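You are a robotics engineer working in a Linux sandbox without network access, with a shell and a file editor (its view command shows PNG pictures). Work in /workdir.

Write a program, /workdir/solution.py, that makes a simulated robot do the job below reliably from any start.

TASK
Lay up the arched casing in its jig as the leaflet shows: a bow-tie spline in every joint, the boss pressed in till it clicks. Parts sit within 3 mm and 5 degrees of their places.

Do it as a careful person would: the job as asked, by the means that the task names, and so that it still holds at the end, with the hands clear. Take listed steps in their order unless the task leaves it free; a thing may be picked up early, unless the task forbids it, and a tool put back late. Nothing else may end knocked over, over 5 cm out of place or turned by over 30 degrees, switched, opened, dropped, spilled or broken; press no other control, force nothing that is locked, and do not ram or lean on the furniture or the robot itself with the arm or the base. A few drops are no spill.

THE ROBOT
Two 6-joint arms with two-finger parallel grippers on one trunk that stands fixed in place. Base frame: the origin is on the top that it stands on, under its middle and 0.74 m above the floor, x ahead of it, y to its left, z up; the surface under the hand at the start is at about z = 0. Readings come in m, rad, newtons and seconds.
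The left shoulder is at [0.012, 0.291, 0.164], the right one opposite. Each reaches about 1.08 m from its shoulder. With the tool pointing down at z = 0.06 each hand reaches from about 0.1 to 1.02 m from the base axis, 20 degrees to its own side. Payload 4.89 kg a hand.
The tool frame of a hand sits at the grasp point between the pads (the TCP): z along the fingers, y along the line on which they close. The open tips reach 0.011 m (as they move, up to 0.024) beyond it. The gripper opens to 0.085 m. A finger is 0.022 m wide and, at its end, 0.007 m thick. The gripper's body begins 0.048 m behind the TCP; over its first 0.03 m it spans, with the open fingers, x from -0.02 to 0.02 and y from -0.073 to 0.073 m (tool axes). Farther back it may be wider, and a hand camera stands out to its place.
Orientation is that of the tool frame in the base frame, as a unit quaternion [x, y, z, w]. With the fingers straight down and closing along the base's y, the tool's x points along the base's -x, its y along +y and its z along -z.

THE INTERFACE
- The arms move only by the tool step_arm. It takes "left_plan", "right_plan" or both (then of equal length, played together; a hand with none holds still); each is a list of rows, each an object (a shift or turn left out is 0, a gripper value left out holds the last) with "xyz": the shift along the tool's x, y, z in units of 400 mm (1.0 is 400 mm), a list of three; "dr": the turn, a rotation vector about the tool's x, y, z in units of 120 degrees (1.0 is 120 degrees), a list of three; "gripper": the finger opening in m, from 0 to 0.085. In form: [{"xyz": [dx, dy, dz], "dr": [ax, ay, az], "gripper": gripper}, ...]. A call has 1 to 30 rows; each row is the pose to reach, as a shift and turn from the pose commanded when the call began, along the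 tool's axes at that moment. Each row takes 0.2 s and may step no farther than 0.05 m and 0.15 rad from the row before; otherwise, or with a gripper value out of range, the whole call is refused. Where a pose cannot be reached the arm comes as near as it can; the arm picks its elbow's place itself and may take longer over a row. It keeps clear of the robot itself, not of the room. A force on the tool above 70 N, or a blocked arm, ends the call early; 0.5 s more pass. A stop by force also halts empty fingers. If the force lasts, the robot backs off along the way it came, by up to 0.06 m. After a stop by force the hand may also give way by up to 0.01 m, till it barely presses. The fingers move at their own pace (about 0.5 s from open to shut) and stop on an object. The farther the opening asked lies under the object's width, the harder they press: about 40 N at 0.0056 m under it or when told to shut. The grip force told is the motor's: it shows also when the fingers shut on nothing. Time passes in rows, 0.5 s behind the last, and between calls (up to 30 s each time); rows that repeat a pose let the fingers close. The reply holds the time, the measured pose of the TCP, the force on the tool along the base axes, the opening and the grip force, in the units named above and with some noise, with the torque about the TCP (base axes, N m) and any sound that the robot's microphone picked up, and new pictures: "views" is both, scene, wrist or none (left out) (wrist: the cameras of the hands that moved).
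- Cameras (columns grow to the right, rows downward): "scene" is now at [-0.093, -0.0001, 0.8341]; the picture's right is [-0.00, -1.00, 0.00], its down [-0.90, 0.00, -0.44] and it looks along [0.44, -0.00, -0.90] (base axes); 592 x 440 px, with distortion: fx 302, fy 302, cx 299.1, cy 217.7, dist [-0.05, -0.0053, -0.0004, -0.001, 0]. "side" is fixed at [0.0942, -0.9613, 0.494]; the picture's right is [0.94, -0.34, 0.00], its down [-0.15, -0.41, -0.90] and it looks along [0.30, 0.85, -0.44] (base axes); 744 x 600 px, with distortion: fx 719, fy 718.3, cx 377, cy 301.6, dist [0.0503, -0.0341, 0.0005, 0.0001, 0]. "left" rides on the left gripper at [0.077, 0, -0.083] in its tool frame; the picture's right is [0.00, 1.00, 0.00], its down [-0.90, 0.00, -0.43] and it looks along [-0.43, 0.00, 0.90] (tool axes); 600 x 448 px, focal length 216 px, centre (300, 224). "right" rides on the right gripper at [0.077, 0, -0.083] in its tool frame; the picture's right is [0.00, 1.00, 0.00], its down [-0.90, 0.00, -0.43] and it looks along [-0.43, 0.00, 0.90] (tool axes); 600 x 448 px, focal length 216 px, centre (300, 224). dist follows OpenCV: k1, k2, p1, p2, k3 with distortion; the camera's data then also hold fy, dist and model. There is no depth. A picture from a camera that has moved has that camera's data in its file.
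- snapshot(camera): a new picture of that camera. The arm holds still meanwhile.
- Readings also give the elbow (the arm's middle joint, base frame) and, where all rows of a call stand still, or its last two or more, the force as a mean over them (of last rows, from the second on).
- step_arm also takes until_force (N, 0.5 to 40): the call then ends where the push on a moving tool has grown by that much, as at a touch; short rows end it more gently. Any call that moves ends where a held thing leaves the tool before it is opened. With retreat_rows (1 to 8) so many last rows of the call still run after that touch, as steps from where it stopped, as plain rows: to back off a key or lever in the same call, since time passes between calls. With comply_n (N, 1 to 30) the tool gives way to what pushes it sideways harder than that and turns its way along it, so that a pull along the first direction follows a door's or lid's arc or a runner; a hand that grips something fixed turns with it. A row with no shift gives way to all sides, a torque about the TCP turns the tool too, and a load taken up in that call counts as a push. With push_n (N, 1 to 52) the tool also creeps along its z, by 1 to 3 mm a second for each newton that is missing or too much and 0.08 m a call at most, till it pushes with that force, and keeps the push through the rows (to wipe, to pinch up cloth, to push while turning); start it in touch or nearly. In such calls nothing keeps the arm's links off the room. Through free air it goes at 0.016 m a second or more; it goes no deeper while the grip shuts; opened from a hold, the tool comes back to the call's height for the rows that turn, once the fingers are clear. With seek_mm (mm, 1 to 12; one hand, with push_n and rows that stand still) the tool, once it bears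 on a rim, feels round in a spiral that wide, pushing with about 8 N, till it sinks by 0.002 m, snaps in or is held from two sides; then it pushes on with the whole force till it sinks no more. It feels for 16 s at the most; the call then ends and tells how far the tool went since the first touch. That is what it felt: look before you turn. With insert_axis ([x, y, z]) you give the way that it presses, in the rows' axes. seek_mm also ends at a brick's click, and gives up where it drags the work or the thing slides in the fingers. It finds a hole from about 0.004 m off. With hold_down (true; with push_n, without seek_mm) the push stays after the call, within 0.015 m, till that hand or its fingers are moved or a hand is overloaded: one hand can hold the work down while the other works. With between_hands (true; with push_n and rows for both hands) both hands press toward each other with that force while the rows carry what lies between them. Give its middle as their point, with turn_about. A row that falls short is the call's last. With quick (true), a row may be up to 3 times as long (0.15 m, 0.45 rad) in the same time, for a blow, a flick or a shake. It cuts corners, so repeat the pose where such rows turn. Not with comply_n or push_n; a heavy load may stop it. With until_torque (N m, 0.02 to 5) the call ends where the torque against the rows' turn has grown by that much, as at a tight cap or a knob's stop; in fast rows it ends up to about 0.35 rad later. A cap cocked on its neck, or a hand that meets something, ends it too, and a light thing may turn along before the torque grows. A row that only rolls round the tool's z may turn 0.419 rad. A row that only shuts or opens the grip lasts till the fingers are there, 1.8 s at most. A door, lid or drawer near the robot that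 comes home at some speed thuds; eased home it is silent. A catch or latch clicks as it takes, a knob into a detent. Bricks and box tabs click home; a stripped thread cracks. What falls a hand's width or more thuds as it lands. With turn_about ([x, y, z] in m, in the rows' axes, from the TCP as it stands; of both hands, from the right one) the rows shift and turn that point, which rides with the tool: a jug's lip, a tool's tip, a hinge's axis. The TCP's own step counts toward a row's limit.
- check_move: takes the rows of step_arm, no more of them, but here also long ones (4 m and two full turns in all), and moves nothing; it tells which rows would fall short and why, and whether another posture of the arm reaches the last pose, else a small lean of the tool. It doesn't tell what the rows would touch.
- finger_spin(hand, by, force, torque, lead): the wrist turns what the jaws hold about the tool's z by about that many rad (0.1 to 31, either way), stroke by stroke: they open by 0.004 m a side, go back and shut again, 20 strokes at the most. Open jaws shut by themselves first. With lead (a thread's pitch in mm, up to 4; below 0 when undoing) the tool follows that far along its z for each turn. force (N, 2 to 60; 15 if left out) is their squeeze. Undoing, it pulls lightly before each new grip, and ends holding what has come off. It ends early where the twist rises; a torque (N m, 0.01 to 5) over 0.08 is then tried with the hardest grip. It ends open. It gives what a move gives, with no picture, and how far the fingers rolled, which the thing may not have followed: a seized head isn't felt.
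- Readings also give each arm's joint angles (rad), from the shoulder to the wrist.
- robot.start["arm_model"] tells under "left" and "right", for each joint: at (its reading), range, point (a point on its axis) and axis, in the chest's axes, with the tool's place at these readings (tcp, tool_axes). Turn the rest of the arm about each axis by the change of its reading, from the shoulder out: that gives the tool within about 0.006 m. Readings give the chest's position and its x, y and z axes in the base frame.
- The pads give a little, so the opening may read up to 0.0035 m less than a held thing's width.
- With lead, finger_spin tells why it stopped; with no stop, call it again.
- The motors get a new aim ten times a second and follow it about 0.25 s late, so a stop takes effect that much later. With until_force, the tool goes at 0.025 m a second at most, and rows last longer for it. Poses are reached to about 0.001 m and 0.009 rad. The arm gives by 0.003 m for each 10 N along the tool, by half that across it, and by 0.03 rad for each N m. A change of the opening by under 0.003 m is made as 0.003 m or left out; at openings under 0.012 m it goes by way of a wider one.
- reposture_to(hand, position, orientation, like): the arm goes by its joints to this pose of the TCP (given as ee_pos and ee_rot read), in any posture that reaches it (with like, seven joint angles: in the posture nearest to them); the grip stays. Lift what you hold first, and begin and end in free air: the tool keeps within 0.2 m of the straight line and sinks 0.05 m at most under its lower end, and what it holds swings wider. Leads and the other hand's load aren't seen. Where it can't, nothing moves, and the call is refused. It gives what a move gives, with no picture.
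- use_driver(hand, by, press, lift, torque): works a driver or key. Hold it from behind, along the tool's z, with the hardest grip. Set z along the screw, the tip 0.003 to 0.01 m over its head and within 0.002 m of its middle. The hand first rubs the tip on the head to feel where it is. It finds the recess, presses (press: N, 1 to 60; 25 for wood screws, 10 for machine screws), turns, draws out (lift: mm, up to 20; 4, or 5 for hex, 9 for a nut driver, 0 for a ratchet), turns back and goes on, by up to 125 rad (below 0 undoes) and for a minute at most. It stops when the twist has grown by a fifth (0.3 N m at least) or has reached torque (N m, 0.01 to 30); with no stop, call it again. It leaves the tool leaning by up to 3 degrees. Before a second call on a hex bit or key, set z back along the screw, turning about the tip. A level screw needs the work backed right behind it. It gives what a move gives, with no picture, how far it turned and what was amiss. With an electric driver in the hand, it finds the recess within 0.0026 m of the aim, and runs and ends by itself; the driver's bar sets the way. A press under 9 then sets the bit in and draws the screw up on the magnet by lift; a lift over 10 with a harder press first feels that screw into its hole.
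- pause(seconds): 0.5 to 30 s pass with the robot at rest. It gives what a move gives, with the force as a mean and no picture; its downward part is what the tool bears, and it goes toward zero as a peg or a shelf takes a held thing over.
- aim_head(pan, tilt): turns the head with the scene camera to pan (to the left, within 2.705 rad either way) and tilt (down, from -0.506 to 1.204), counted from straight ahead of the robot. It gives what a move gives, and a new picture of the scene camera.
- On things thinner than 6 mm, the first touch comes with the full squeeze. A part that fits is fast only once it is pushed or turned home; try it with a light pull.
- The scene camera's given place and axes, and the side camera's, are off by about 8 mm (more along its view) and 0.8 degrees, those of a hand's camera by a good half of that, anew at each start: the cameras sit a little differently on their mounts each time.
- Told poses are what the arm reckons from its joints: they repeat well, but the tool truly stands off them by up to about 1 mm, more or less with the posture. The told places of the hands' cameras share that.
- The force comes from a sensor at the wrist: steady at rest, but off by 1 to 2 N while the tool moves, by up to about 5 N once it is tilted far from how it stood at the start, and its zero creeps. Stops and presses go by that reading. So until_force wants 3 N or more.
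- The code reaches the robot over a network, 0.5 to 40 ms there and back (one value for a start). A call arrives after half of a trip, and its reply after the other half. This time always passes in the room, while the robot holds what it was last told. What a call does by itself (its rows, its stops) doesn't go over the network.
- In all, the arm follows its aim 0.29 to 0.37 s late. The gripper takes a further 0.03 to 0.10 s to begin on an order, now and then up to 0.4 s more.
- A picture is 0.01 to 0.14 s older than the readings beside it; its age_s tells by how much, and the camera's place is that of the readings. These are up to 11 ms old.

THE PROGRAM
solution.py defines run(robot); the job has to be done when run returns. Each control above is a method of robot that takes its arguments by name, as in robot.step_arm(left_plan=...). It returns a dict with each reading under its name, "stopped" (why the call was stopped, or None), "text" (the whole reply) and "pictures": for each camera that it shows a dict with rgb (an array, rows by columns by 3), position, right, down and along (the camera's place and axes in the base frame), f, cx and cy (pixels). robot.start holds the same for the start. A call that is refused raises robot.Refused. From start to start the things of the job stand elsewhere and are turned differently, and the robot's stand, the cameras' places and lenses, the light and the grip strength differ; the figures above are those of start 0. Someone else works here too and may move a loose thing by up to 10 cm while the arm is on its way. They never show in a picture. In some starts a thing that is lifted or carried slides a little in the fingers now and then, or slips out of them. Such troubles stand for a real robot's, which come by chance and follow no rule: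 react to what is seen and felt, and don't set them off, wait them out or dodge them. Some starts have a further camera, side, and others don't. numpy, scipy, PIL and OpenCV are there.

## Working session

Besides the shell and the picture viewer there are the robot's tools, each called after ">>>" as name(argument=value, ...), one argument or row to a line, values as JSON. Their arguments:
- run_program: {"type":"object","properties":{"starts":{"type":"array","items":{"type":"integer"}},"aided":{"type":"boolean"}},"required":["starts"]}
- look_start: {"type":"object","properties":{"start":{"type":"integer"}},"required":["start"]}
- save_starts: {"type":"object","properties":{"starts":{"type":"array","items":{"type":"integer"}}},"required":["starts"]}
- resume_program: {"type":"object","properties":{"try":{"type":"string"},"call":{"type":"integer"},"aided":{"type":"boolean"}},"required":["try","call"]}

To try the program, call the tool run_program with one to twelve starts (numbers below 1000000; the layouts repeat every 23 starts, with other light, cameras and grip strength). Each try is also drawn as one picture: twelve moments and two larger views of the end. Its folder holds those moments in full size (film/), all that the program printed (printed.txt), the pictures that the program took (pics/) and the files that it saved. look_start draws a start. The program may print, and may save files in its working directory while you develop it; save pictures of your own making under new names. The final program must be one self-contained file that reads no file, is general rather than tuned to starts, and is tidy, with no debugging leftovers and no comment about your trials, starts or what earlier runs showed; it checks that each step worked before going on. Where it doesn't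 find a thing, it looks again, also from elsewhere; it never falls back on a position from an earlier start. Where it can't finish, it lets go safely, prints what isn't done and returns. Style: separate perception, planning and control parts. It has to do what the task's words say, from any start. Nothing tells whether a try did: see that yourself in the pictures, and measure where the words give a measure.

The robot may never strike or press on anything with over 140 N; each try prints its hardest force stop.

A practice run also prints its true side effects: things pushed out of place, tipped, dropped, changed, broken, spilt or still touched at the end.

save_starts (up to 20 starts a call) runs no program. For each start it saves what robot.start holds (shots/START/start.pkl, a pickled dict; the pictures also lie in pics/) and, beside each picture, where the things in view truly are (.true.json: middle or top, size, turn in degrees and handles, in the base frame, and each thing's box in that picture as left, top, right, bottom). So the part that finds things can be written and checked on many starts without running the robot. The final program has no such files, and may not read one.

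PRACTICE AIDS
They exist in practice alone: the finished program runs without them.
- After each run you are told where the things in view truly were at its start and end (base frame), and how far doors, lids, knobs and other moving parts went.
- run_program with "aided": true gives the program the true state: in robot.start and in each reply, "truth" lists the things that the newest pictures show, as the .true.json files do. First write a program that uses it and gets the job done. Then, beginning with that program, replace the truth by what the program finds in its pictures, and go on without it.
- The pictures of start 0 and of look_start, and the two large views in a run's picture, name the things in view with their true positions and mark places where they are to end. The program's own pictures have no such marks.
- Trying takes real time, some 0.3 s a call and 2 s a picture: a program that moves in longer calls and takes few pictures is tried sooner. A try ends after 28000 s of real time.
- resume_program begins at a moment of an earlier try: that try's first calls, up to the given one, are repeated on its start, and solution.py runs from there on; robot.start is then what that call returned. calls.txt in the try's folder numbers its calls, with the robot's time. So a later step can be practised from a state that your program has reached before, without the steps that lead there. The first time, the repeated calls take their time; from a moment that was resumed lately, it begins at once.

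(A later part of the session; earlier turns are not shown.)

```bash
cd /workdir && wc -l src/*.py && cat src/10_shapes.py src/20_robot.py
```

```text
  312 src/10_shapes.py
  108 src/20_robot.py
  311 src/30_vision.py
  187 src/40_world.py
  369 src/50_plan.py
   86 src/60_control.py
  297 src/70_job.py
   84 src/90_dev.py
 1754 total
"""Lay up the arched casing in its jig: keystone, imposts, segments, splines and boss, in the leaflet's order.

The file has five parts: models of the things and of the robot, perception, planning, control, and the job.
Lengths are in metres, angles in radians, and poses are 4x4 matrices in the base frame.
"""
import functools
import itertools
import re
from collections import namedtuple

import cv2
import numpy as np
from numpy.linalg import inv, norm
from scipy.spatial.transform import Rotation

HANDS = ("right", "left")
UP = np.array([0.0, 0.0, 1.0])
DEG = np.pi / 180


# ======================================================================================================
# Models: geometry, the things of the job, the robot
# ======================================================================================================

def rigid(shift=(0, 0, 0), turn=(0, 0, 0)):
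    """The pose with this translation and rotation vector."""
    pose = np.eye(4)
    pose[:3, :3] = cv2.Rodrigues(np.array(turn, float))[0]
    pose[:3, 3] = shift
    return pose


def flat(x=0.0, y=0.0, z=0.0, yaw=0.0):
    return rigid((x, y, z), (0, 0, yaw))


def moved(pose, shift):
    pose = pose.copy()
    pose[..., :3, 3] += shift
    return pose


def apply(pose, points):
    return points @ pose[..., :3, :3].swapaxes(-1, -2) + pose[..., None, :3, 3]


def unit(vectors):
    return vectors / np.maximum(norm(vectors, axis=-1, keepdims=True), 1e-12)


def turn_between(a, b):
    """The rotation vector from pose a to pose b, in a's axes."""
    return Rotation.from_matrix(a[:3, :3].T @ b[:3, :3]).as_rotvec()


def blend(a, b, share):
    return moved(a, share * (b[:3, 3] - a[:3, 3])) @ rigid(turn=share * turn_between(a, b))


def arc(radius, start, end, pieces):
    angles = np.linspace(start, end, pieces + 1)
    return radius * np.c_[np.cos(angles), np.sin(angles)]


def mirrored(outline):
    return (np.asarray(outline) * [-1, 1])[::-1]


def both_sides(half):
    return np.vstack([half, mirrored(half)])


def widened(outline, by):
    """A counter-clockwise outline with its sides moved outward."""
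    sides = unit(np.roll(outline, -1, 0) - outline)
    after = np.c_[sides[:, 1], -sides[:, 0]]
    before = np.roll(after, 1, 0)
    return outline + by * (after + before) / (1 + (after * before).sum(1))[:, None]


def at_height(outline, z):
    return np.c_[outline, np.full(len(outline), z)]


def rim(outline, z, closed=True):
    corners = at_height(outline, z)
    edges = np.stack([corners, np.roll(corners, -1, 0)], 1)
    return edges if closed else edges[:-1]


def posts(corners, low, high):
    return np.stack([at_height(corners, low), at_height(corners, high)], 1)


def block(outline, low, high):
    return np.vstack([at_height(outline, low), at_height(outline, high)])


def box(low, high):
    return np.array(list(itertools.product(*zip(low, high))), float)


def fill(image, points, value):
    """Paint the convex hull of some pixel coordinates."""
    hull = cv2.convexHull(np.clip(points, -5000, 5000).astype(np.float32))
    cv2.fillConvexPoly(image, np.round(hull * 16).astype(np.int32), value, shift=4)


# A way to hold a part: the point between the pads, the closing line's angle, the width, how awkward it is.
Grip = namedtuple("Grip", "centre angle width cost")


def with_offsets(grip, by, width=None):
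    """A grip, and the two more awkward ones with the pads slid sideways along their faces."""
    across = by * np.array([-np.sin(grip.angle), np.cos(grip.angle), 0])
    return [grip] + [Grip(grip.centre + side * across, grip.angle, width or grip.width, grip.cost + 4) for side in (1, -1)]


class Shape:
    """A rigid thing in its own frame, standing on z = 0.

    edges: its visible edges; layers: (outline, bottom, top), later ones replacing earlier ones;
    blocks: convex pieces that cover it; turns: the yaws that leave it alike; rests: the other ways
    it can lie; sunk: how much of it ends up hidden in its place.
    """
    CELL = 0.00025

    def __init__(self, name, edges, layers, blocks, grips=(), turns=(0,), rests=(), sunk=0.0):
        self.name, self.edges, self.blocks = name, np.vstack(edges), blocks
        self.grips, self.turns, self.sunk = grips, turns, sunk
        self.corners = np.vstack(blocks)
        self.low, self.high = self.corners.min(0), self.corners.max(0)
        self.centre = (self.low + self.high) / 2
        self.radius = norm(self.corners - self.centre, axis=1).max()
        self.rests = [np.eye(4)] + [self._resting(turn) for turn in rests]
        columns, rows = ((self.high - self.low)[:2] / self.CELL).astype(int) + 5
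        self.bottom, self.top = np.full((2, rows, columns), -1, np.float32)
        for outline, bottom, top in layers:
            cells = np.round(self._cells(outline) * 16).astype(np.int32)
            cv2.fillPoly(self.bottom, [cells], float(bottom), shift=4)
            cv2.fillPoly(self.top, [cells], float(top), shift=4)
        self.top = cv2.erode(self.top, np.ones((3, 3), np.uint8))

    def _cells(self, points):
        return (points[..., :2] - self.low[:2]) / self.CELL + 2

    def _resting(self, turn):
        pose = rigid(turn=turn)
        corners = apply(pose, self.corners)
        return moved(pose, -np.r_[apply(pose, self.centre[None])[0, :2], corners[:, 2].min()])

    def hides(self, points, eye):
        """Which points this shape hides from the eye, all given in its frame."""
        rays = unit(eye - points) + 1e-9
        ends = (np.stack([self.low, self.high])[:, None] - points) / rays
        enter, leave = np.maximum(ends.min(0).max(1), 0.0008), ends.max(0).min(1)
        near = np.flatnonzero(enter < leave)
        steps = enter[near, None] + (leave - enter)[near, None] * np.linspace(0, 1, 30) ** 1.5
        probes = points[near, None] + rays[near, None] * steps[..., None]
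        column, row = np.moveaxis(np.round(self._cells(probes)).astype(int), -1, 0)
        inside = (probes[..., 2] < self.top[row, column] - 0.0002) & (probes[..., 2] > self.bottom[row, column] + 0.0002)
        hidden = np.zeros(len(points), bool)
        hidden[near] = inside.any(1)
        return hidden


JIG_TOP, JIG_FLOOR = 0.024, 0.018
INNER, MIDDLE, OUTER = 0.128, 0.154, 0.180
THICK, POCKET_FLOOR, HEAD_TOP = 0.022, 0.012, 0.030
KEY_ANGLE, SEGMENT_ANGLE = 9 * DEG, 40.5 * DEG
KEY_MIDDLE, HOLE_MIDDLE = 0.1656, 0.1885
BOSS_STEM, BOSS_TOP = 0.009, 0.0197


def pocket(mouth, inward):
    """The outline of a half bow-tie that starts at mouth and runs at the angle inward."""
    along = np.array([np.cos(inward), np.sin(inward)])
    across = np.array([along[1], -along[0]])
    return mouth + np.array([[0.006, 0], [0.0105, 0.0184], [-0.0105, 0.0184], [-0.006, 0]]) @ [across, along]


def make_jig():
    plate = both_sides([[0.2095, -0.066], [0.2095, 0.2216]])
    inner, outer = INNER - 0.0005, OUTER + 0.0005
    recess = both_sides(np.vstack([
        arc(inner, np.arcsin(0.126 / inner), 0.004, 16),
        [[0.1235, 0.0005], [0.1235, -0.0485], [0.1845, -0.0485], [0.1845, 0.0005]],
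        arc(outer, 0.004, np.arccos(0.029 / outer), 16), [[0.033, 0.2055]]]))
    mouth = widened(recess, 0.0006)
    return Shape("jig", [rim(plate, JIG_TOP), rim(plate, 0), rim(mouth, JIG_TOP - 0.0003), rim(recess, JIG_FLOOR + 0.0004)],
                 [(plate, 0, JIG_TOP), (mouth, 0, JIG_FLOOR)], [block(plate, 0, JIG_TOP)])


def make_keystone():
    def side(distance):
        return np.array([distance * np.tan(KEY_ANGLE) + 0.0001, distance - KEY_MIDDLE])

    foot, neck, crown = side(0.1262), side(0.1724), side(0.2053)
    notch = pocket(side(MIDDLE * np.cos(KEY_ANGLE)), np.pi - KEY_ANGLE)
    body, head = both_sides([foot, crown]), both_sides([neck, crown])
    flank = np.vstack([foot, notch[::-1], neck])
    hole = arc(0.0077, np.pi / 8, 2 * np.pi + np.pi / 8, 8)[:-1] + [0, HOLE_MIDDLE - KEY_MIDDLE]
    edges = [rim(np.vstack([mirrored(flank), flank]), THICK, False), rim(widened(head, -0.0003), HEAD_TOP - 0.0016),
             rim(widened(head, -0.0015), HEAD_TOP), rim(hole, HEAD_TOP), rim(body, 0.0007),
             rim(notch, POCKET_FLOOR), rim(mirrored(notch), POCKET_FLOOR),
             posts(body[[0, 3]], 0.001, THICK - 0.001), posts(body[1:3], 0.001, HEAD_TOP - 0.001)]
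    layers = [(body, 0, THICK), (head, 0, HEAD_TOP - 0.0016), (widened(head, -0.0015), 0, HEAD_TOP),
              (hole, 0, 0.02), (notch, 0, POCKET_FLOOR), (mirrored(notch), 0, POCKET_FLOOR)]
    grips = with_offsets(Grip((0, 0, 0.012), np.pi / 2, 0.079, 0), 0.008) + [Grip((0, 0.006, 0.012), 0, 0.058, 2)]
    return Shape("keystone", edges, layers, [block(body, 0, THICK), block(head, 0, HEAD_TOP)], grips,
                 sunk=JIG_TOP - JIG_FLOOR)


def make_impost():
    body = both_sides([[0.03, -0.024], [0.03, 0.024]])
    notch = pocket(np.array([0, 0.024]), -np.pi / 2)
    edges = [rim(np.vstack([body[:2], notch[::-1], body[2:]]), THICK), rim(widened(body, -0.0005), 0.0005),
             rim(notch, POCKET_FLOOR), posts(body, 0.001, THICK - 0.001), posts(notch, POCKET_FLOOR, THICK - 0.001)]
    grips = (with_offsets(Grip((0, 0, 0.011), 0, 0.060, 0), 0.012)
             + with_offsets(Grip((0, 0, 0.011), np.pi / 2, 0.048, 0.2), 0.016))
    return Shape("impost", edges, [(body, 0, THICK), (notch, 0, POCKET_FLOOR)], [block(body, 0, THICK)], grips,
                 sunk=JIG_TOP - JIG_FLOOR)


def make_segment():
    end = (np.pi - SEGMENT_ANGLE) / 2
    outer, inner = (arc(radius, end, np.pi - end, 6) - [0, MIDDLE] for radius in (OUTER + 0.0002, INNER))
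    notch = pocket((outer[0] + inner[0]) / 2, end + np.pi / 2)
    body, face = np.vstack([outer, inner[::-1]]), np.vstack([inner[0], notch[::-1], outer[0]])
    edges = [rim(np.vstack([face, outer[1:-1], mirrored(face), inner[-2:0:-1]]), THICK), rim(body, 0.001),
             rim(notch, POCKET_FLOOR), rim(mirrored(notch), POCKET_FLOOR),
             posts(body[[0, 6, 7, 13]], 0.001, THICK - 0.001)]
    layers = [(body, 0, THICK), (notch, 0, POCKET_FLOOR), (mirrored(notch), 0, POCKET_FLOOR)]
    blocks = [block(np.vstack([outer[k:k + 2], inner[k:k + 2]]), 0, THICK) for k in range(6)]
    grips = [Grip((MIDDLE * np.sin(a), MIDDLE * (np.cos(a) - 1), 0.011), np.pi / 2 - a, 0.0525, abs(a) / (4 * DEG))
             for a in np.linspace(-1, 1, 5) * SEGMENT_ANGLE / 3]
    return Shape("segment", edges, layers, blocks, grips, sunk=JIG_TOP - JIG_FLOOR)


def make_spline():
    body = both_sides([[0.01, -0.018], [0.00555, 0], [0.01, 0.018]])
    edges = [rim(body, 0.0233), rim(body, 0.002), posts(body[[0, 2, 3, 5]], 0.002, 0.023)]
    blocks = [block(body[[0, 1, 4, 5]], 0, 0.024), block(body[1:5], 0, 0.024)]
    grips = (with_offsets(Grip((0, 0, 0.012), np.pi / 2, 0.036, 0), 0.006)
             + with_offsets(Grip((0, 0, 0.012), 0, 0.0166, 1), 0.011, 0.02))
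    return Shape("spline", edges, [(body, 0.002, 0.0233)], blocks, grips, turns=(0, np.pi),
                 rests=[(0, np.pi / 2, 0), (np.pi / 2, 0, 0)], sunk=THICK - POCKET_FLOOR)


def make_boss():
    cap, stem, dome = (arc(radius, 0, 2 * np.pi, sides)[:-1] for radius, sides in ((0.0139, 16), (0.0065, 8), (0.0051, 8)))
    grips = [Grip((0, 0, 0.014), angle, 0.027, 0) for angle in np.arange(6) * np.pi / 6]
    return Shape("boss", [rim(cap, BOSS_TOP), rim(dome, BOSS_TOP), rim(cap, BOSS_STEM), rim(stem, 0.0005)],
                 [(cap, BOSS_STEM, BOSS_TOP), (stem, 0, BOSS_TOP)],
                 [block(cap, BOSS_STEM, BOSS_TOP), block(stem, 0, BOSS_STEM)], grips,
                 turns=np.arange(12) * np.pi / 6, sunk=BOSS_STEM)


def make_leaflet():
    corners = np.array([[x, y, z] for x in (-0.21, 0.21) for y, z in ((0, 0), (0.177, 0.265), (0.193, 0))])
    return Shape("leaflet", [corners[[[0, 1], [1, 4], [4, 3], [3, 0]]]], [], [corners])


JIG, LEAFLET = make_jig(), make_leaflet()
KEYSTONE, IMPOST, SEGMENT, SPLINE, BOSS = make_keystone(), make_impost(), make_segment(), make_spline(), make_boss()
PART_SHAPES = (SEGMENT, KEYSTONE, IMPOST, SPLINE, BOSS)


class Thing:
    """A shape at a pose, and from how far it was last measured."""

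    def __init__(self, shape, pose, seen_from=np.inf):
        self.shape, self.pose, self.seen_from = shape, pose, seen_from

    @property
    def middle(self):
        return apply(self.pose, self.shape.centre[None])[0]

    @property
    def blocks(self):
        return [apply(self.pose, corners) for corners in self.shape.blocks]


class Slot:
    """A place in the jig: its pose in the jig's frame, the slots it joins, and the part in it, if any."""

    def __init__(self, name, shape, pose, mates=()):
        self.name, self.shape, self.pose, self.mates, self.part = name, shape, pose, mates, None


def make_slots():
    """The places in the leaflet's order."""
    def on_arch(angle, z):
        return flat(MIDDLE * np.cos(angle), MIDDLE * np.sin(angle), z, angle - np.pi / 2)

    keystone = Slot("keystone", KEYSTONE, flat(0, KEY_MIDDLE, JIG_FLOOR))
    imposts, segments, splines = [], [], []
    for side, sign, foot in (("right", 1, 0), ("left", -1, np.pi)):
        impost = Slot(f"{side} impost", IMPOST, flat(sign * MIDDLE, -0.024, JIG_FLOOR))
        lower = Slot(f"lower {side} segment", SEGMENT, on_arch(foot + sign * 0.5 * SEGMENT_ANGLE, JIG_FLOOR), [impost])
        upper = Slot(f"upper {side} segment", SEGMENT, on_arch(foot + sign * 1.5 * SEGMENT_ANGLE, JIG_FLOOR),
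                     [lower, keystone])
        chain = [impost, lower, upper, keystone]
        for k, level in enumerate(("bottom", "middle", "top")):
            pose = on_arch(foot + sign * k * SEGMENT_ANGLE, JIG_FLOOR + POCKET_FLOOR) @ flat(yaw=np.pi / 2)
            splines.append(Slot(f"{level} {side} spline", SPLINE, pose, chain[k:k + 2]))
        imposts.append(impost)
        segments += [lower, upper]
    boss = Slot("boss", BOSS, flat(0, HOLE_MIDDLE, JIG_FLOOR + HEAD_TOP - BOSS_STEM), [keystone])
    return [keystone] + imposts + segments + splines + [boss]


# An arm's posture is given by six numbers that stay well-behaved when they are interpolated: the shoulder's
# pan, the TCP's reach along the arm's plane, the TCP's height, the wrist's pitch, its yaw, and the tool's roll.
# The left arm is the mirror image of the right one.
ARM_BASE = np.array([0.06, -0.42, 0.164])
UPPER_ARM, FOREARM, WRIST_OFFSET, WRIST_LINK, TOOL_LENGTH = 0.425, 0.392, 0.134, 0.1, 0.242
JOINT_LOW = np.array([-2.93, -1.6, 0.3, -1.1, 0.3, -3.0])
JOINT_HIGH = np.array([2.93, 1.9, 2.84, 4.7, 2.84, 3.0])
SIDE = {"right": np.array([1.0, 1.0, 1.0]), "left": np.array([1.0, -1.0, 1.0])}
CAMERA_IN_TOOL = np.array([[0, -0.9026, -0.4305, 0.077], [1, 0, 0, 0], [0, -0.4305, 0.9026, -0.083], [0, 0, 0, 1]])
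WIDEST, PAD_HALF_WIDTH = 0.085, 0.011
MAST_FOOT = [block(arc(0.05, 0, 2 * np.pi, 12), 0, 0.045), box((-0.09, -0.027, 0), (0.065, 0.027, 0.1))]
MAST = np.vstack([box((-0.13, -0.027, 0.08), (-0.02, 0.027, 0.1)), box((-0.2, -0.027, 0.7), (-0.12, 0.027, 0.75))])


def arm_foot(hand):
    return ARM_BASE * SIDE[hand] * [1, 1, 0]


def _sided(hand, pose):
    flip = np.r_[SIDE[hand], 1]
    return pose * flip * flip[:, None]


def posture_for(hand, tools):
    """The postures that put the tool at these poses (not numbers where there is none)."""
    tools = _sided(hand, tools)
    x, z, tcp = tools[..., :3, 0], tools[..., :3, 2], tools[..., :3, 3] - ARM_BASE
    wrist = tcp - TOOL_LENGTH * z
    with np.errstate(invalid="ignore"):
        pan = np.arctan2(wrist[..., 1], wrist[..., 0]) - np.arcsin(WRIST_OFFSET / norm(wrist[..., :2], axis=-1))
    out = np.stack([np.cos(pan), np.sin(pan), 0 * pan], -1)
    pitch = np.arctan2(-(z * out).sum(-1), -z[..., 2])
    back = np.sin(pitch)[..., None] * UP - np.cos(pitch)[..., None] * out
    yaw = np.arccos(np.clip((z * np.cross(UP, out)).sum(-1), -1, 1))
    roll = np.arctan2((x * np.cross(z, back)).sum(-1), (x * back).sum(-1))
    return np.stack([pan, (tcp * out).sum(-1), tools[..., 2, 3], pitch, yaw, roll], -1)


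class Arm:
    """One arm in a batch of postures: its tool poses, its joint angles, and its links as capsules."""
    LINKS = ("base", "shoulder", "upper arm", "forearm", "wrist 1", "wrist 2", "wrist 3", "gripper",
             "camera", "knuckles", "finger 1", "finger 2")
    RADII = np.array([0.06, 0.04, 0.05, 0.038, 0.04, 0.04, 0.04, 0.04, 0.0, 0.031, 0.014, 0.014])

    def __init__(self, hand, postures, gap=WIDEST):
        self.hand, self.gap = hand, gap
        pan, reach, height, pitch, yaw, roll = np.atleast_2d(postures).T[..., None]
        out = np.hstack([np.cos(pan), np.sin(pan), 0 * pan])
        side = np.cross(UP, out)
        forward = np.cos(pitch) * out - np.sin(pitch) * UP
        z = np.cos(yaw) * side - np.sin(yaw) * (np.sin(pitch) * out + np.cos(pitch) * UP)
        x = -np.cos(roll) * forward - np.sin(roll) * np.cross(z, forward)
        y = np.cross(z, x)
        tcp = ARM_BASE * [1, 1, 0] + reach * out + (WRIST_OFFSET + TOOL_LENGTH * np.cos(yaw)) * side + height * UP
        wrist3 = tcp - TOOL_LENGTH * z
        wrist2 = wrist3 - WRIST_LINK * forward
        ahead, above = ((wrist2 - ARM_BASE) * out).sum(1, keepdims=True), wrist2[:, 2:] - ARM_BASE[2]
        with np.errstate(invalid="ignore"):
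            bend = np.arccos((ahead ** 2 + above ** 2 - UPPER_ARM ** 2 - FOREARM ** 2) / (2 * UPPER_ARM * FOREARM))
        lean = np.arctan2(ahead, above) - np.arctan2(FOREARM * np.sin(bend), UPPER_ARM + FOREARM * np.cos(bend))
        self.joints = np.hstack([pan, lean, bend, lean + bend - pitch, yaw, roll])
        self.reachable = ((self.joints > JOINT_LOW) & (self.joints < JOINT_HIGH)).all(1)
        tools = np.tile(np.eye(4), (len(tcp), 1, 1))
        tools[:, :3] = np.stack([x, y, z, tcp], -1)
        self.tools = _sided(hand, tools)

        shoulder, upper = ARM_BASE + 0.138 * side, np.sin(lean) * out + np.cos(lean) * UP
        elbow, wrist1 = shoulder + UPPER_ARM * upper - 0.131 * side, wrist2 - 0.127 * side
        base, spread = ARM_BASE + 0 * tcp, (np.reshape(gap, (-1, 1)) / 2 + 0.008) * y
        camera, knuckles = tcp + 0.098 * x - 0.102 * z, tcp - 0.053 * z
        links = [(base - 0.1 * UP, base + 0.02 * UP), (shoulder - 0.1 * side, shoulder + 0.02 * side),
                 (shoulder, shoulder + 0.4 * upper), (elbow, wrist1), (wrist1 - 0.02 * side, wrist1 + 0.12 * side),
                 (wrist2 - 0.01 * forward, wrist2 + 0.11 * forward), (wrist3 - 0.02 * z, wrist3 + 0.06 * z),
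                 (tcp - 0.15 * z, tcp - 0.095 * z), (camera - 0.01 * y, camera + 0.01 * y),
                 (knuckles - spread, knuckles + spread),
                 (tcp + spread - 0.03 * z, tcp + spread), (tcp - spread - 0.03 * z, tcp - spread)]
        self.links = np.nan_to_num(np.moveaxis(np.array(links), 2, 0) * SIDE[hand])


def tip_reach(gap):
    """How far the fingertips stand out beyond the TCP at an opening."""
    return np.interp(gap, [0, 0.02, 0.036, 0.05, 0.06, 0.075, 0.085],
                     [0.024, 0.0242, 0.0229, 0.0211, 0.019, 0.0148, 0.0108])


def gripper_boxes(gap):
    """The gripper as boxes (low corner, high corner) in the tool's frame: pads first, the camera last."""
    inside, tip = gap / 2, tip_reach(gap)
    finger = [((-PAD_HALF_WIDTH, inside, tip - 0.038), (PAD_HALF_WIDTH, inside + 0.007, tip)),
              ((-0.0135, inside + 0.002, tip - 0.055), (0.0135, inside + 0.018, tip - 0.028)),
              ((-0.0195, inside + 0.002, -0.09), (0.0195, inside + 0.032, tip - 0.044))]
    boxes = [np.array(corners) * [1, side, 1] for corners in finger for side in (1, -1)]
    palm = [((-0.022, -0.045, -0.09), (0.022, 0.045, -0.046)), ((-0.038, -0.038, -0.16), (0.038, 0.038, -0.06)),
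            ((0.04, -0.026, -0.125), (0.11, 0.026, -0.074))]
    return boxes + [np.array(corners) for corners in palm]


def robot_blocks(arm, camera):
    """Convex pieces that cover an arm as the named camera sees it."""
    boxes = gripper_boxes(arm.gap)[:-1 if camera == arm.hand else None]
    blocks = [apply(arm.tools[0], box(*corners)) for corners in boxes]
    ball = unit(np.vstack([box((-1, -1, -1), (1, 1, 1)), np.eye(3), -np.eye(3)]))
    elbow = np.array([arm.links[0, 2, 1], arm.links[0, 3, 0]])
    for ends, radius in zip([elbow, *arm.links[0]], (0.105, 0.08, 0.085, 0.07, 0.06, 0.06, 0.06, 0.055)):
        blocks.append(np.vstack([end + radius * ball for end in ends]))
    return blocks + [block(arm_foot(arm.hand)[:2] + arc(0.082, 0, 2 * np.pi, 12), 0, 0.1)]
```

```bash
cd /workdir && cat src/30_vision.py
```

```text
# ======================================================================================================
# Perception: pictures, edge fits, the search for things, and the map of the table
# ======================================================================================================

GAMMA = 2.2


class View:
    """One picture, with where its camera was and which pixels the robot covers."""

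    def __init__(self, picture, mount, blocks):
        rgb = np.ascontiguousarray(picture["rgb"])
        self.focal = np.array([picture["f"], picture.get("fy") or picture["f"]], float)
        self.centre = np.array([picture["cx"], picture["cy"]]) - 0.5
        if picture.get("dist") is not None:
            lens = np.vstack([np.c_[np.diag(self.focal), self.centre], UP])
            rgb = cv2.undistort(rgb, lens, np.array(picture["dist"], float))
        axes = Rotation.from_matrix(np.stack([picture["right"], picture["down"], picture["along"]], 1))
        self.told = rigid(picture["position"], axes.as_rotvec())
        self.pose = self.told @ mount
        self.size = np.array(rgb.shape[1::-1])
        self.light = (rgb.astype(np.float32) + 10) ** GAMMA
        self.colour = np.log(cv2.GaussianBlur(rgb.astype(np.float32), (0, 0), 0.8) + 5)
        self.warmth = self.colour[..., 0] - self.colour[..., 2]
        robot = self.outline(blocks)
        robot[:2], robot[-2:], robot[:, :2], robot[:, -2:] = 1, 1, 1, 1
        self.covered = grown(robot, 2)

    @property
    def eye(self):
        return self.pose[:3, 3]

    def to_pixels(self, in_camera):
        return self.centre + self.focal * in_camera[..., :2] / np.maximum(in_camera[..., 2:], 1e-3)

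    def project(self, points):
        return self.to_pixels(apply(inv(self.pose), points))

    def on_plane(self, pixels, z):
        """Where the rays through these pixels meet the level plane at z (far away if they do not)."""
        rays = np.c_[(pixels - self.centre) / self.focal, np.ones(len(pixels))] @ self.pose[:3, :3].T
        return self.eye + rays * (z - self.eye[2]) / np.minimum(rays[:, 2:], -1e-3)

    def sample(self, image, pixels, outside):
        at = np.round(np.clip(pixels, -1, self.size)).astype(int)
        inside = ((at >= 0) & (at < self.size)).all(-1)
        return np.where(inside, image[at[..., 1] * inside, at[..., 0] * inside], outside)

    def outline(self, blocks):
        """The mask of the pixels that these convex blocks cover."""
        mask, near = np.zeros(self.size[::-1], np.uint8), 0.02
        for corners in blocks:
            corners = apply(inv(self.pose), corners)
            front, behind = corners[corners[:, 2] > near], corners[corners[:, 2] <= near, None]
            if len(front):
                cuts = front + (behind - front) * (front[:, 2:] - near) / (front[:, 2:] - behind[..., 2:])
                fill(mask, self.to_pixels(np.vstack([front, cuts.reshape(-1, 3)])), 1)
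        return mask

    def table_warmth(self):
        """The commonest of the bluish colours, or None if there is little blue to be seen."""
        counts, levels = np.histogram(self.warmth[~self.covered & (self.colour[..., 2] > 4)], 40, (-0.8, 0))
        warm = np.median(self.warmth[self.warmth > np.percentile(self.warmth, 90)])
        counts = np.convolve(counts, [1, 2, 1], "same") * (levels[1:] < warm - 0.5)
        peaks = np.flatnonzero((counts > max(8000, 0.3 * counts.max())) & (counts >= np.roll(counts, -1)))
        return levels[peaks[0]] + 0.01 if len(peaks) else None


Matches = namedtuple("Matches", "points pixels normals strength")


def match_edges(view, shape, in_camera, others, reach):
    """Pair points on a shape's visible edges with the nearest clear edges of the picture."""
    ends = apply(in_camera, shape.edges)
    ahead = (ends[..., 2] > 0.02).all(1)
    ends = view.to_pixels(ends)
    counts = np.minimum(np.round(norm(ends[:, 1] - ends[:, 0], axis=1) / 3.5), 120).astype(int) * ahead
    edge = np.repeat(np.arange(len(counts)), counts)
    share = (np.arange(len(edge)) - np.repeat(np.cumsum(counts) - counts, counts) + 0.7) / (counts[edge] + 0.4)
    points = shape.edges[edge, 0] + share[:, None] * (shape.edges[edge, 1] - shape.edges[edge, 0])
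    pixels = view.to_pixels(apply(in_camera, points))
    seen = ~view.sample(view.covered, pixels, True)
    for other, other_in_camera in [(shape, in_camera)] + [(o.shape, inv(view.pose) @ o.pose) for o in others]:
        back = inv(other_in_camera)
        seen[seen] = ~other.hides(apply(back @ in_camera, points[seen]), back[:3, 3])
    points, pixels, along = points[seen], pixels[seen], unit(ends[edge[seen], 1] - ends[edge[seen], 0])
    normals = along[:, ::-1] * [-1, 1]
    if not len(points):
        return Matches(points, pixels, normals, np.zeros(0))

    offsets, stretch = np.arange(-reach - 1, reach + 1.1, 0.5), np.arange(-1.5, 1.6)
    grid = (pixels[:, None, None] + normals[:, None, None] * offsets[:, None, None]
            + along[:, None, None] * stretch[:, None]).astype(np.float32).reshape(len(points), -1, 2)
    light = cv2.remap(view.light, grid, None, cv2.INTER_CUBIC, borderMode=cv2.BORDER_REPLICATE)
    light = np.maximum(light.reshape(len(points), len(offsets), -1, 3).mean(2), 100)
    # Blur acts on linear light, so an edge is placed in that; how clear it is shows better in compressed tones.
    slope, contrast = (norm(tones[:, 2:] - tones[:, :-2], axis=2) for tones in (light, 10 * light ** (0.5 / GAMMA)))
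    before, here, after, contrast = slope[:, :-2], slope[:, 1:-1], slope[:, 2:], contrast[:, 1:-1]
    merit = contrast * ((here >= after) & (here > before)) * np.exp(-2 * (offsets[2:-2] / reach) ** 2)
    best = np.arange(len(points)), merit.argmax(1)
    bend = np.minimum(before[best] - 2 * here[best] + after[best], -1e-6)
    found = offsets[2:-2][best[1]] + np.clip(0.25 * (before[best] - after[best]) / bend, -0.5, 0.5)
    strength = np.clip((contrast[best] - 1) / 4, 0, 1) * (merit[best] > 0)
    return Matches(points, pixels + normals * found[:, None], normals, strength)


def fit_edges(sights, arrange, spread, reaches):
    """Find the parameters that lay shapes' edges on the edges in pictures.

    sights: (view, shape, things that may hide it); arrange(x) gives each shape's pose in its camera's frame;
    spread: how far from zero each parameter is expected to be. Returns them and the share of edges confirmed.
    """
    spread, x = np.array(spread, float), np.zeros(len(spread))
    for reach in reaches:
        matches = [match_edges(view, shape, pose, others, reach)
                   for (view, shape, others), pose in zip(sights, arrange(x * spread))]
        strength = np.concatenate([m.strength for m in matches])
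        if len(strength) < 12:
            return x * spread, 0.0

        def misses(at):
            return np.concatenate([((view.to_pixels(apply(pose, m.points)) - m.pixels) * m.normals).sum(1)
                                   for (view, _, _), pose, m in zip(sights, arrange(at * spread), matches)])

        miss, step = misses(x), np.zeros(len(x))
        slopes = np.stack([misses(x + nudge) - miss for nudge in 0.01 * np.eye(len(x))], 1) / 0.01
        for tolerance in np.geomspace(reach / 2, reach / 5, 6):
            weighted = slopes.T * strength / (1 + ((miss + slopes @ step) / tolerance) ** 2)
            step = -np.linalg.solve(weighted @ slopes + np.eye(len(x)), weighted @ miss + x)
        x = x + step
    return x * spread, float(np.mean(strength * np.exp(-(2 * misses(x) / reaches[-1]) ** 2)))


def level_spread(shift, turn):
    return [shift, shift, 1e-4, 1e-4, 1e-4, turn]


def search_reaches(view, point, slack):
    """Narrowing search distances in pixels, for edges near a point that may be off by slack."""
    pixel = apply(inv(view.pose), point[None])[0, 2] / view.focal[0]
    finest = np.clip(0.0013 / pixel, 2, 3.5)
    reaches = np.geomspace(np.clip(slack / pixel, finest + 0.5, 16), finest, 3 + int(slack > 0.003))
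    return np.r_[reaches, finest]


def fit_group(view, group, others, pivot, spread, slack):
    """The common move of some things that fits a picture best, and the share of their edges confirmed.

    The spread is that of shifts along and turns about the axes of the pivot, which is a pose.
    """
    def move(x):
        return pivot @ rigid(x[:3], x[3:]) @ inv(pivot)

    to_camera = inv(view.pose)
    sights = [(view, thing.shape, [other for other in group + others if other is not thing]) for thing in group]
    x, support = fit_edges(sights, lambda x: [to_camera @ move(x) @ thing.pose for thing in group],
                           spread, search_reaches(view, pivot[:3, 3], slack))
    return move(x), support


def fit_thing(view, thing, others, spread, slack, axes=np.eye(4)):
    """The pose near a thing's assumed one that fits a picture best, and the share of its edges confirmed."""
    move, support = fit_group(view, [thing], others, moved(axes, thing.middle - axes[:3, 3]), spread, slack)
    return move @ thing.pose, support


def grown(mask, pixels):
    """A mask widened by some pixels, or narrowed if they are negative."""
    change = cv2.dilate if pixels > 0 else cv2.erode
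    return change(mask.astype(np.uint8), np.ones((2 * abs(pixels) + 1,) * 2, np.uint8)) > 0


def silhouette_guesses(view, signed, blob, shape, floor, cell):
    """Poses whose silhouettes match a blob in a map of thing (+1), ground (-1) and unknown (0), best first.

    The map and the silhouettes are compared on the level plane through the thing's middle.
    """
    level = floor + shape.centre[2]
    patch = view.on_plane(np.argwhere(blob)[:, ::-1], level)[:, :2]
    low, high = patch.min(0) - shape.radius - 0.02, patch.max(0) + shape.radius + 0.02
    grid = np.stack(np.meshgrid(np.arange(low[0], high[0], cell), np.arange(low[1], high[1], cell), [level]), -1)
    window = cv2.remap(signed.astype(np.float32), view.project(grid[:, :, 0]).astype(np.float32), None, cv2.INTER_LINEAR)
    guesses = []
    for rest in shape.rests:
        scored = []
        for yaw in np.arange(0, 2 * np.pi / (len(shape.turns) if rest is shape.rests[0] else 2) - 0.01, 7.5 * DEG):
            thing = Thing(shape, flat(z=floor, yaw=yaw) @ rest)
            thing.pose = moved(thing.pose, np.r_[(low + high) / 2 - thing.middle[:2], 0])
            shadows = [view.on_plane(view.project(corners), level)[:, :2] / cell for corners in thing.blocks]
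            corner = np.vstack(shadows).min(0) - 4
            size = np.ceil(np.vstack(shadows).max(0) + 5 - corner).astype(int)[::-1]
            if (size >= window.shape).any():
                continue
            inside = np.zeros(size, np.uint8)
            for shadow in shadows:
                fill(inside, shadow - corner, 1)
            ring, inside = grown(inside, 3) & (inside == 0), grown(inside, -1)
            template = (inside / inside.sum() - ring / ring.sum()).astype(np.float32) / 2
            _, score, _, best = cv2.minMaxLoc(cv2.matchTemplate(window, template, cv2.TM_CCORR))
            scored.append((score, moved(thing.pose, np.r_[low + (best - corner) * cell, 0])))
        scores = np.array([score for score, _ in scored])
        peaks = (scores >= np.roll(scores, 1)) & (scores >= np.roll(scores, -1))
        guesses += [guess for guess, peak in zip(scored, peaks) if peak]
    return sorted(guesses, key=lambda guess: -guess[0])


def silhouette_check(view, signed, thing):
    """Of a thing's silhouette: the share that can be judged, the share of that which is ground,
    and the share of its surroundings into which it might go on (wood, or hidden by the robot or the frame)."""
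    outline = view.outline(thing.blocks)
    within, ring = signed[grown(outline, -1)], grown(outline, 4) & ~grown(outline, 1)
    if not within.any():
        return 0.0, 0.0, 0.0
    corners = view.project(np.vstack(thing.blocks))
    in_frame = min(1.0, outline.sum() / cv2.contourArea(cv2.convexHull(corners.astype(np.float32))) + 0.15)
    clutter = np.mean((signed[ring] > 0) + 0.5 * view.covered[ring])
    return in_frame * np.mean(within != 0), np.mean(within[within != 0] < 0), clutter


def blobs_of(mask, least):
    """The connected regions of a mask, largest first."""
    count, labels, stats, _ = cv2.connectedComponentsWithStats(
        cv2.morphologyEx(mask.astype(np.uint8), cv2.MORPH_OPEN, np.ones((3, 3), np.uint8)))
    return [labels == k for k in 1 + np.argsort(-stats[1:, cv2.CC_STAT_AREA]) if stats[k, cv2.CC_STAT_AREA] >= least]


def find_table(view, table_warmth):
    """The corners of the blue table top."""
    blue = blobs_of((view.warmth < table_warmth + 0.12) & ~view.covered & (view.colour[..., 2] > 3.6), 1500)
    if not blue:
        return None
    points = view.on_plane(np.argwhere(np.any(blue, 0))[::7, ::-1], 0)[:, :2]
    return cv2.boxPoints(cv2.minAreaRect(points[norm(points, axis=1) < 1.1].astype(np.float32)))


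def find_jig(view, table_warmth, table):
    """The jig, as the plate-sized patch of wood on the table, the way round that its recess fits."""
    on_table = view.outline([at_height(table, 0)]) > 0
    signed = np.clip((view.warmth - table_warmth - 0.5) / 0.15, -1, 1) * ~view.covered
    fits = []
    for blob in blobs_of((signed > 0) & on_table, 2500)[:2]:
        for score, pose in silhouette_guesses(view, signed, blob, JIG, 0, 0.005)[:2]:
            if score > 0.6:
                fits.append(fit_thing(view, Thing(JIG, pose), [], [0.02, 0.02, 0.01, 0.01, 0.01, 0.1], 0.03))
    if not fits:
        return None
    pose = max(fits, key=lambda fit: fit[1])[0]
    level = view.on_plane(view.project(apply(pose, JIG_TOP * np.array([[0, 0, 1], [0.1 / JIG_TOP, 0, 1]]))), JIG_TOP)
    return Thing(JIG, flat(*level[0, :2], 0, np.arctan2(*(level[1] - level[0])[1::-1])))


def find_leaflet(view, table_warmth, table):
    """The leaflet, as the pale leaning board whose lower borders stand against the blue of the table."""
    excess = view.warmth - table_warmth
    pale = (np.abs(excess - 0.35) < 0.2) & (view.colour[..., 1] > np.median(view.colour[..., 1]))
    signed = cv2.GaussianBlur((pale.astype(np.float32) - (excess < 0.13)) * ~view.covered, (0, 0), 1.5)

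    def border(inset):
        slope = unit(LEAFLET.corners[1] - LEAFLET.corners[0])
        foot = [np.array([x, 0, 0]) + inset * slope for x in np.linspace(-0.19, 0.19, 16)]
        return np.array(foot + [np.array([side * (0.21 - inset), 0, 0]) + up * slope
                                for side in (-1, 1) for up in np.linspace(0.02, 0.14, 8)])

    def score(places):
        poses = np.array([flat(x, y, 0, yaw) for x, y, yaw in places])
        inside, outside = (view.sample(signed, view.project(apply(poses, border(inset))), 0) for inset in (0.01, -0.01))
        return (inside - outside).mean(1) / 2

    (near, right), (far, left) = table.min(0), table.max(0)
    places = np.array(list(itertools.product(np.arange(near, far, 0.012), np.arange(right + 0.2, left - 0.2, 0.02),
                                             np.arange(-110, -69, 5) * DEG)))
    for step in ((0.004, 0.006, 1.5 * DEG), (0.0015, 0.002, 0.5 * DEG)):
        places = places[score(places).argmax()] + np.array(list(itertools.product(range(-4, 5), repeat=3))) * step
    x, y, yaw = places[score(places).argmax()]
    return Thing(LEAFLET, flat(x, y, 0, yaw)) if score(places).max() > 0.4 else None


def calibrate(views, mount, jig, jig_spread, reaches):
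    """How a camera sits on its mount, and where the jig is, from pictures of the jig."""
    def results(x):
        return mount @ rigid(x[:3], x[3:6]), jig.pose @ flat(x[6], x[7], 0, x[8])

    def arrange(x):
        seat, pose = results(x)
        return [inv(view.told @ seat) @ pose for view in views]

    spread = [0.006] * 3 + [0.01] * 3 + [jig_spread, jig_spread, 2 * jig_spread]
    x, support = fit_edges([(view, JIG, []) for view in views], arrange, spread, reaches)
    return *results(x), support


def measure_hold(view, tool, shape, hold, width):
    """How a carried part sits in the fingers, as the tool's pose in its frame; None if it cannot be made out."""
    closing = tool[:3, 1]
    down = unit(closing * closing[2] - UP)
    axes = np.eye(4)
    axes[:3, :3] = np.c_[np.cross(closing, down), closing, down]
    pads = tool @ flat(z=tip_reach(width) - 0.008)

    def fit(sag, swing, spread, slack):
        guess = moved(pads @ rigid(turn=(0, swing, 0)) @ inv(pads) @ tool @ inv(hold), sag * down)
        pose, support = fit_thing(view, Thing(shape, guess), [], spread, slack, axes)
        return support, inv(pose) @ tool

    steady = fit(0, 0, [0.0004, 0.0002, 0.0004, 0.003, 0.005, 0.005], 0.0015)
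    sagged = [fit(sag, 0, [0.0003, 0.0002, 0.002, 0.003, 0.005, 0.005], 0.002) for sag in (0.002, 0.005, 0.008)]
    swung = [fit(sag, swing, [0.002, 0.0003, 0.002, 0.005, 0.06, 0.02], 0.003)
             for sag in (0, 0.004) for swing in (0, 0.12, -0.12, 0.25, -0.25)]
    doubts = [0] + [0.05] * len(sagged) + [0.3] * len(swung)
    (support, found), _ = max(zip([steady] + sagged + swung, doubts), key=lambda pair: pair[0][0] - pair[1])
    return found if support > 0.35 else None
```

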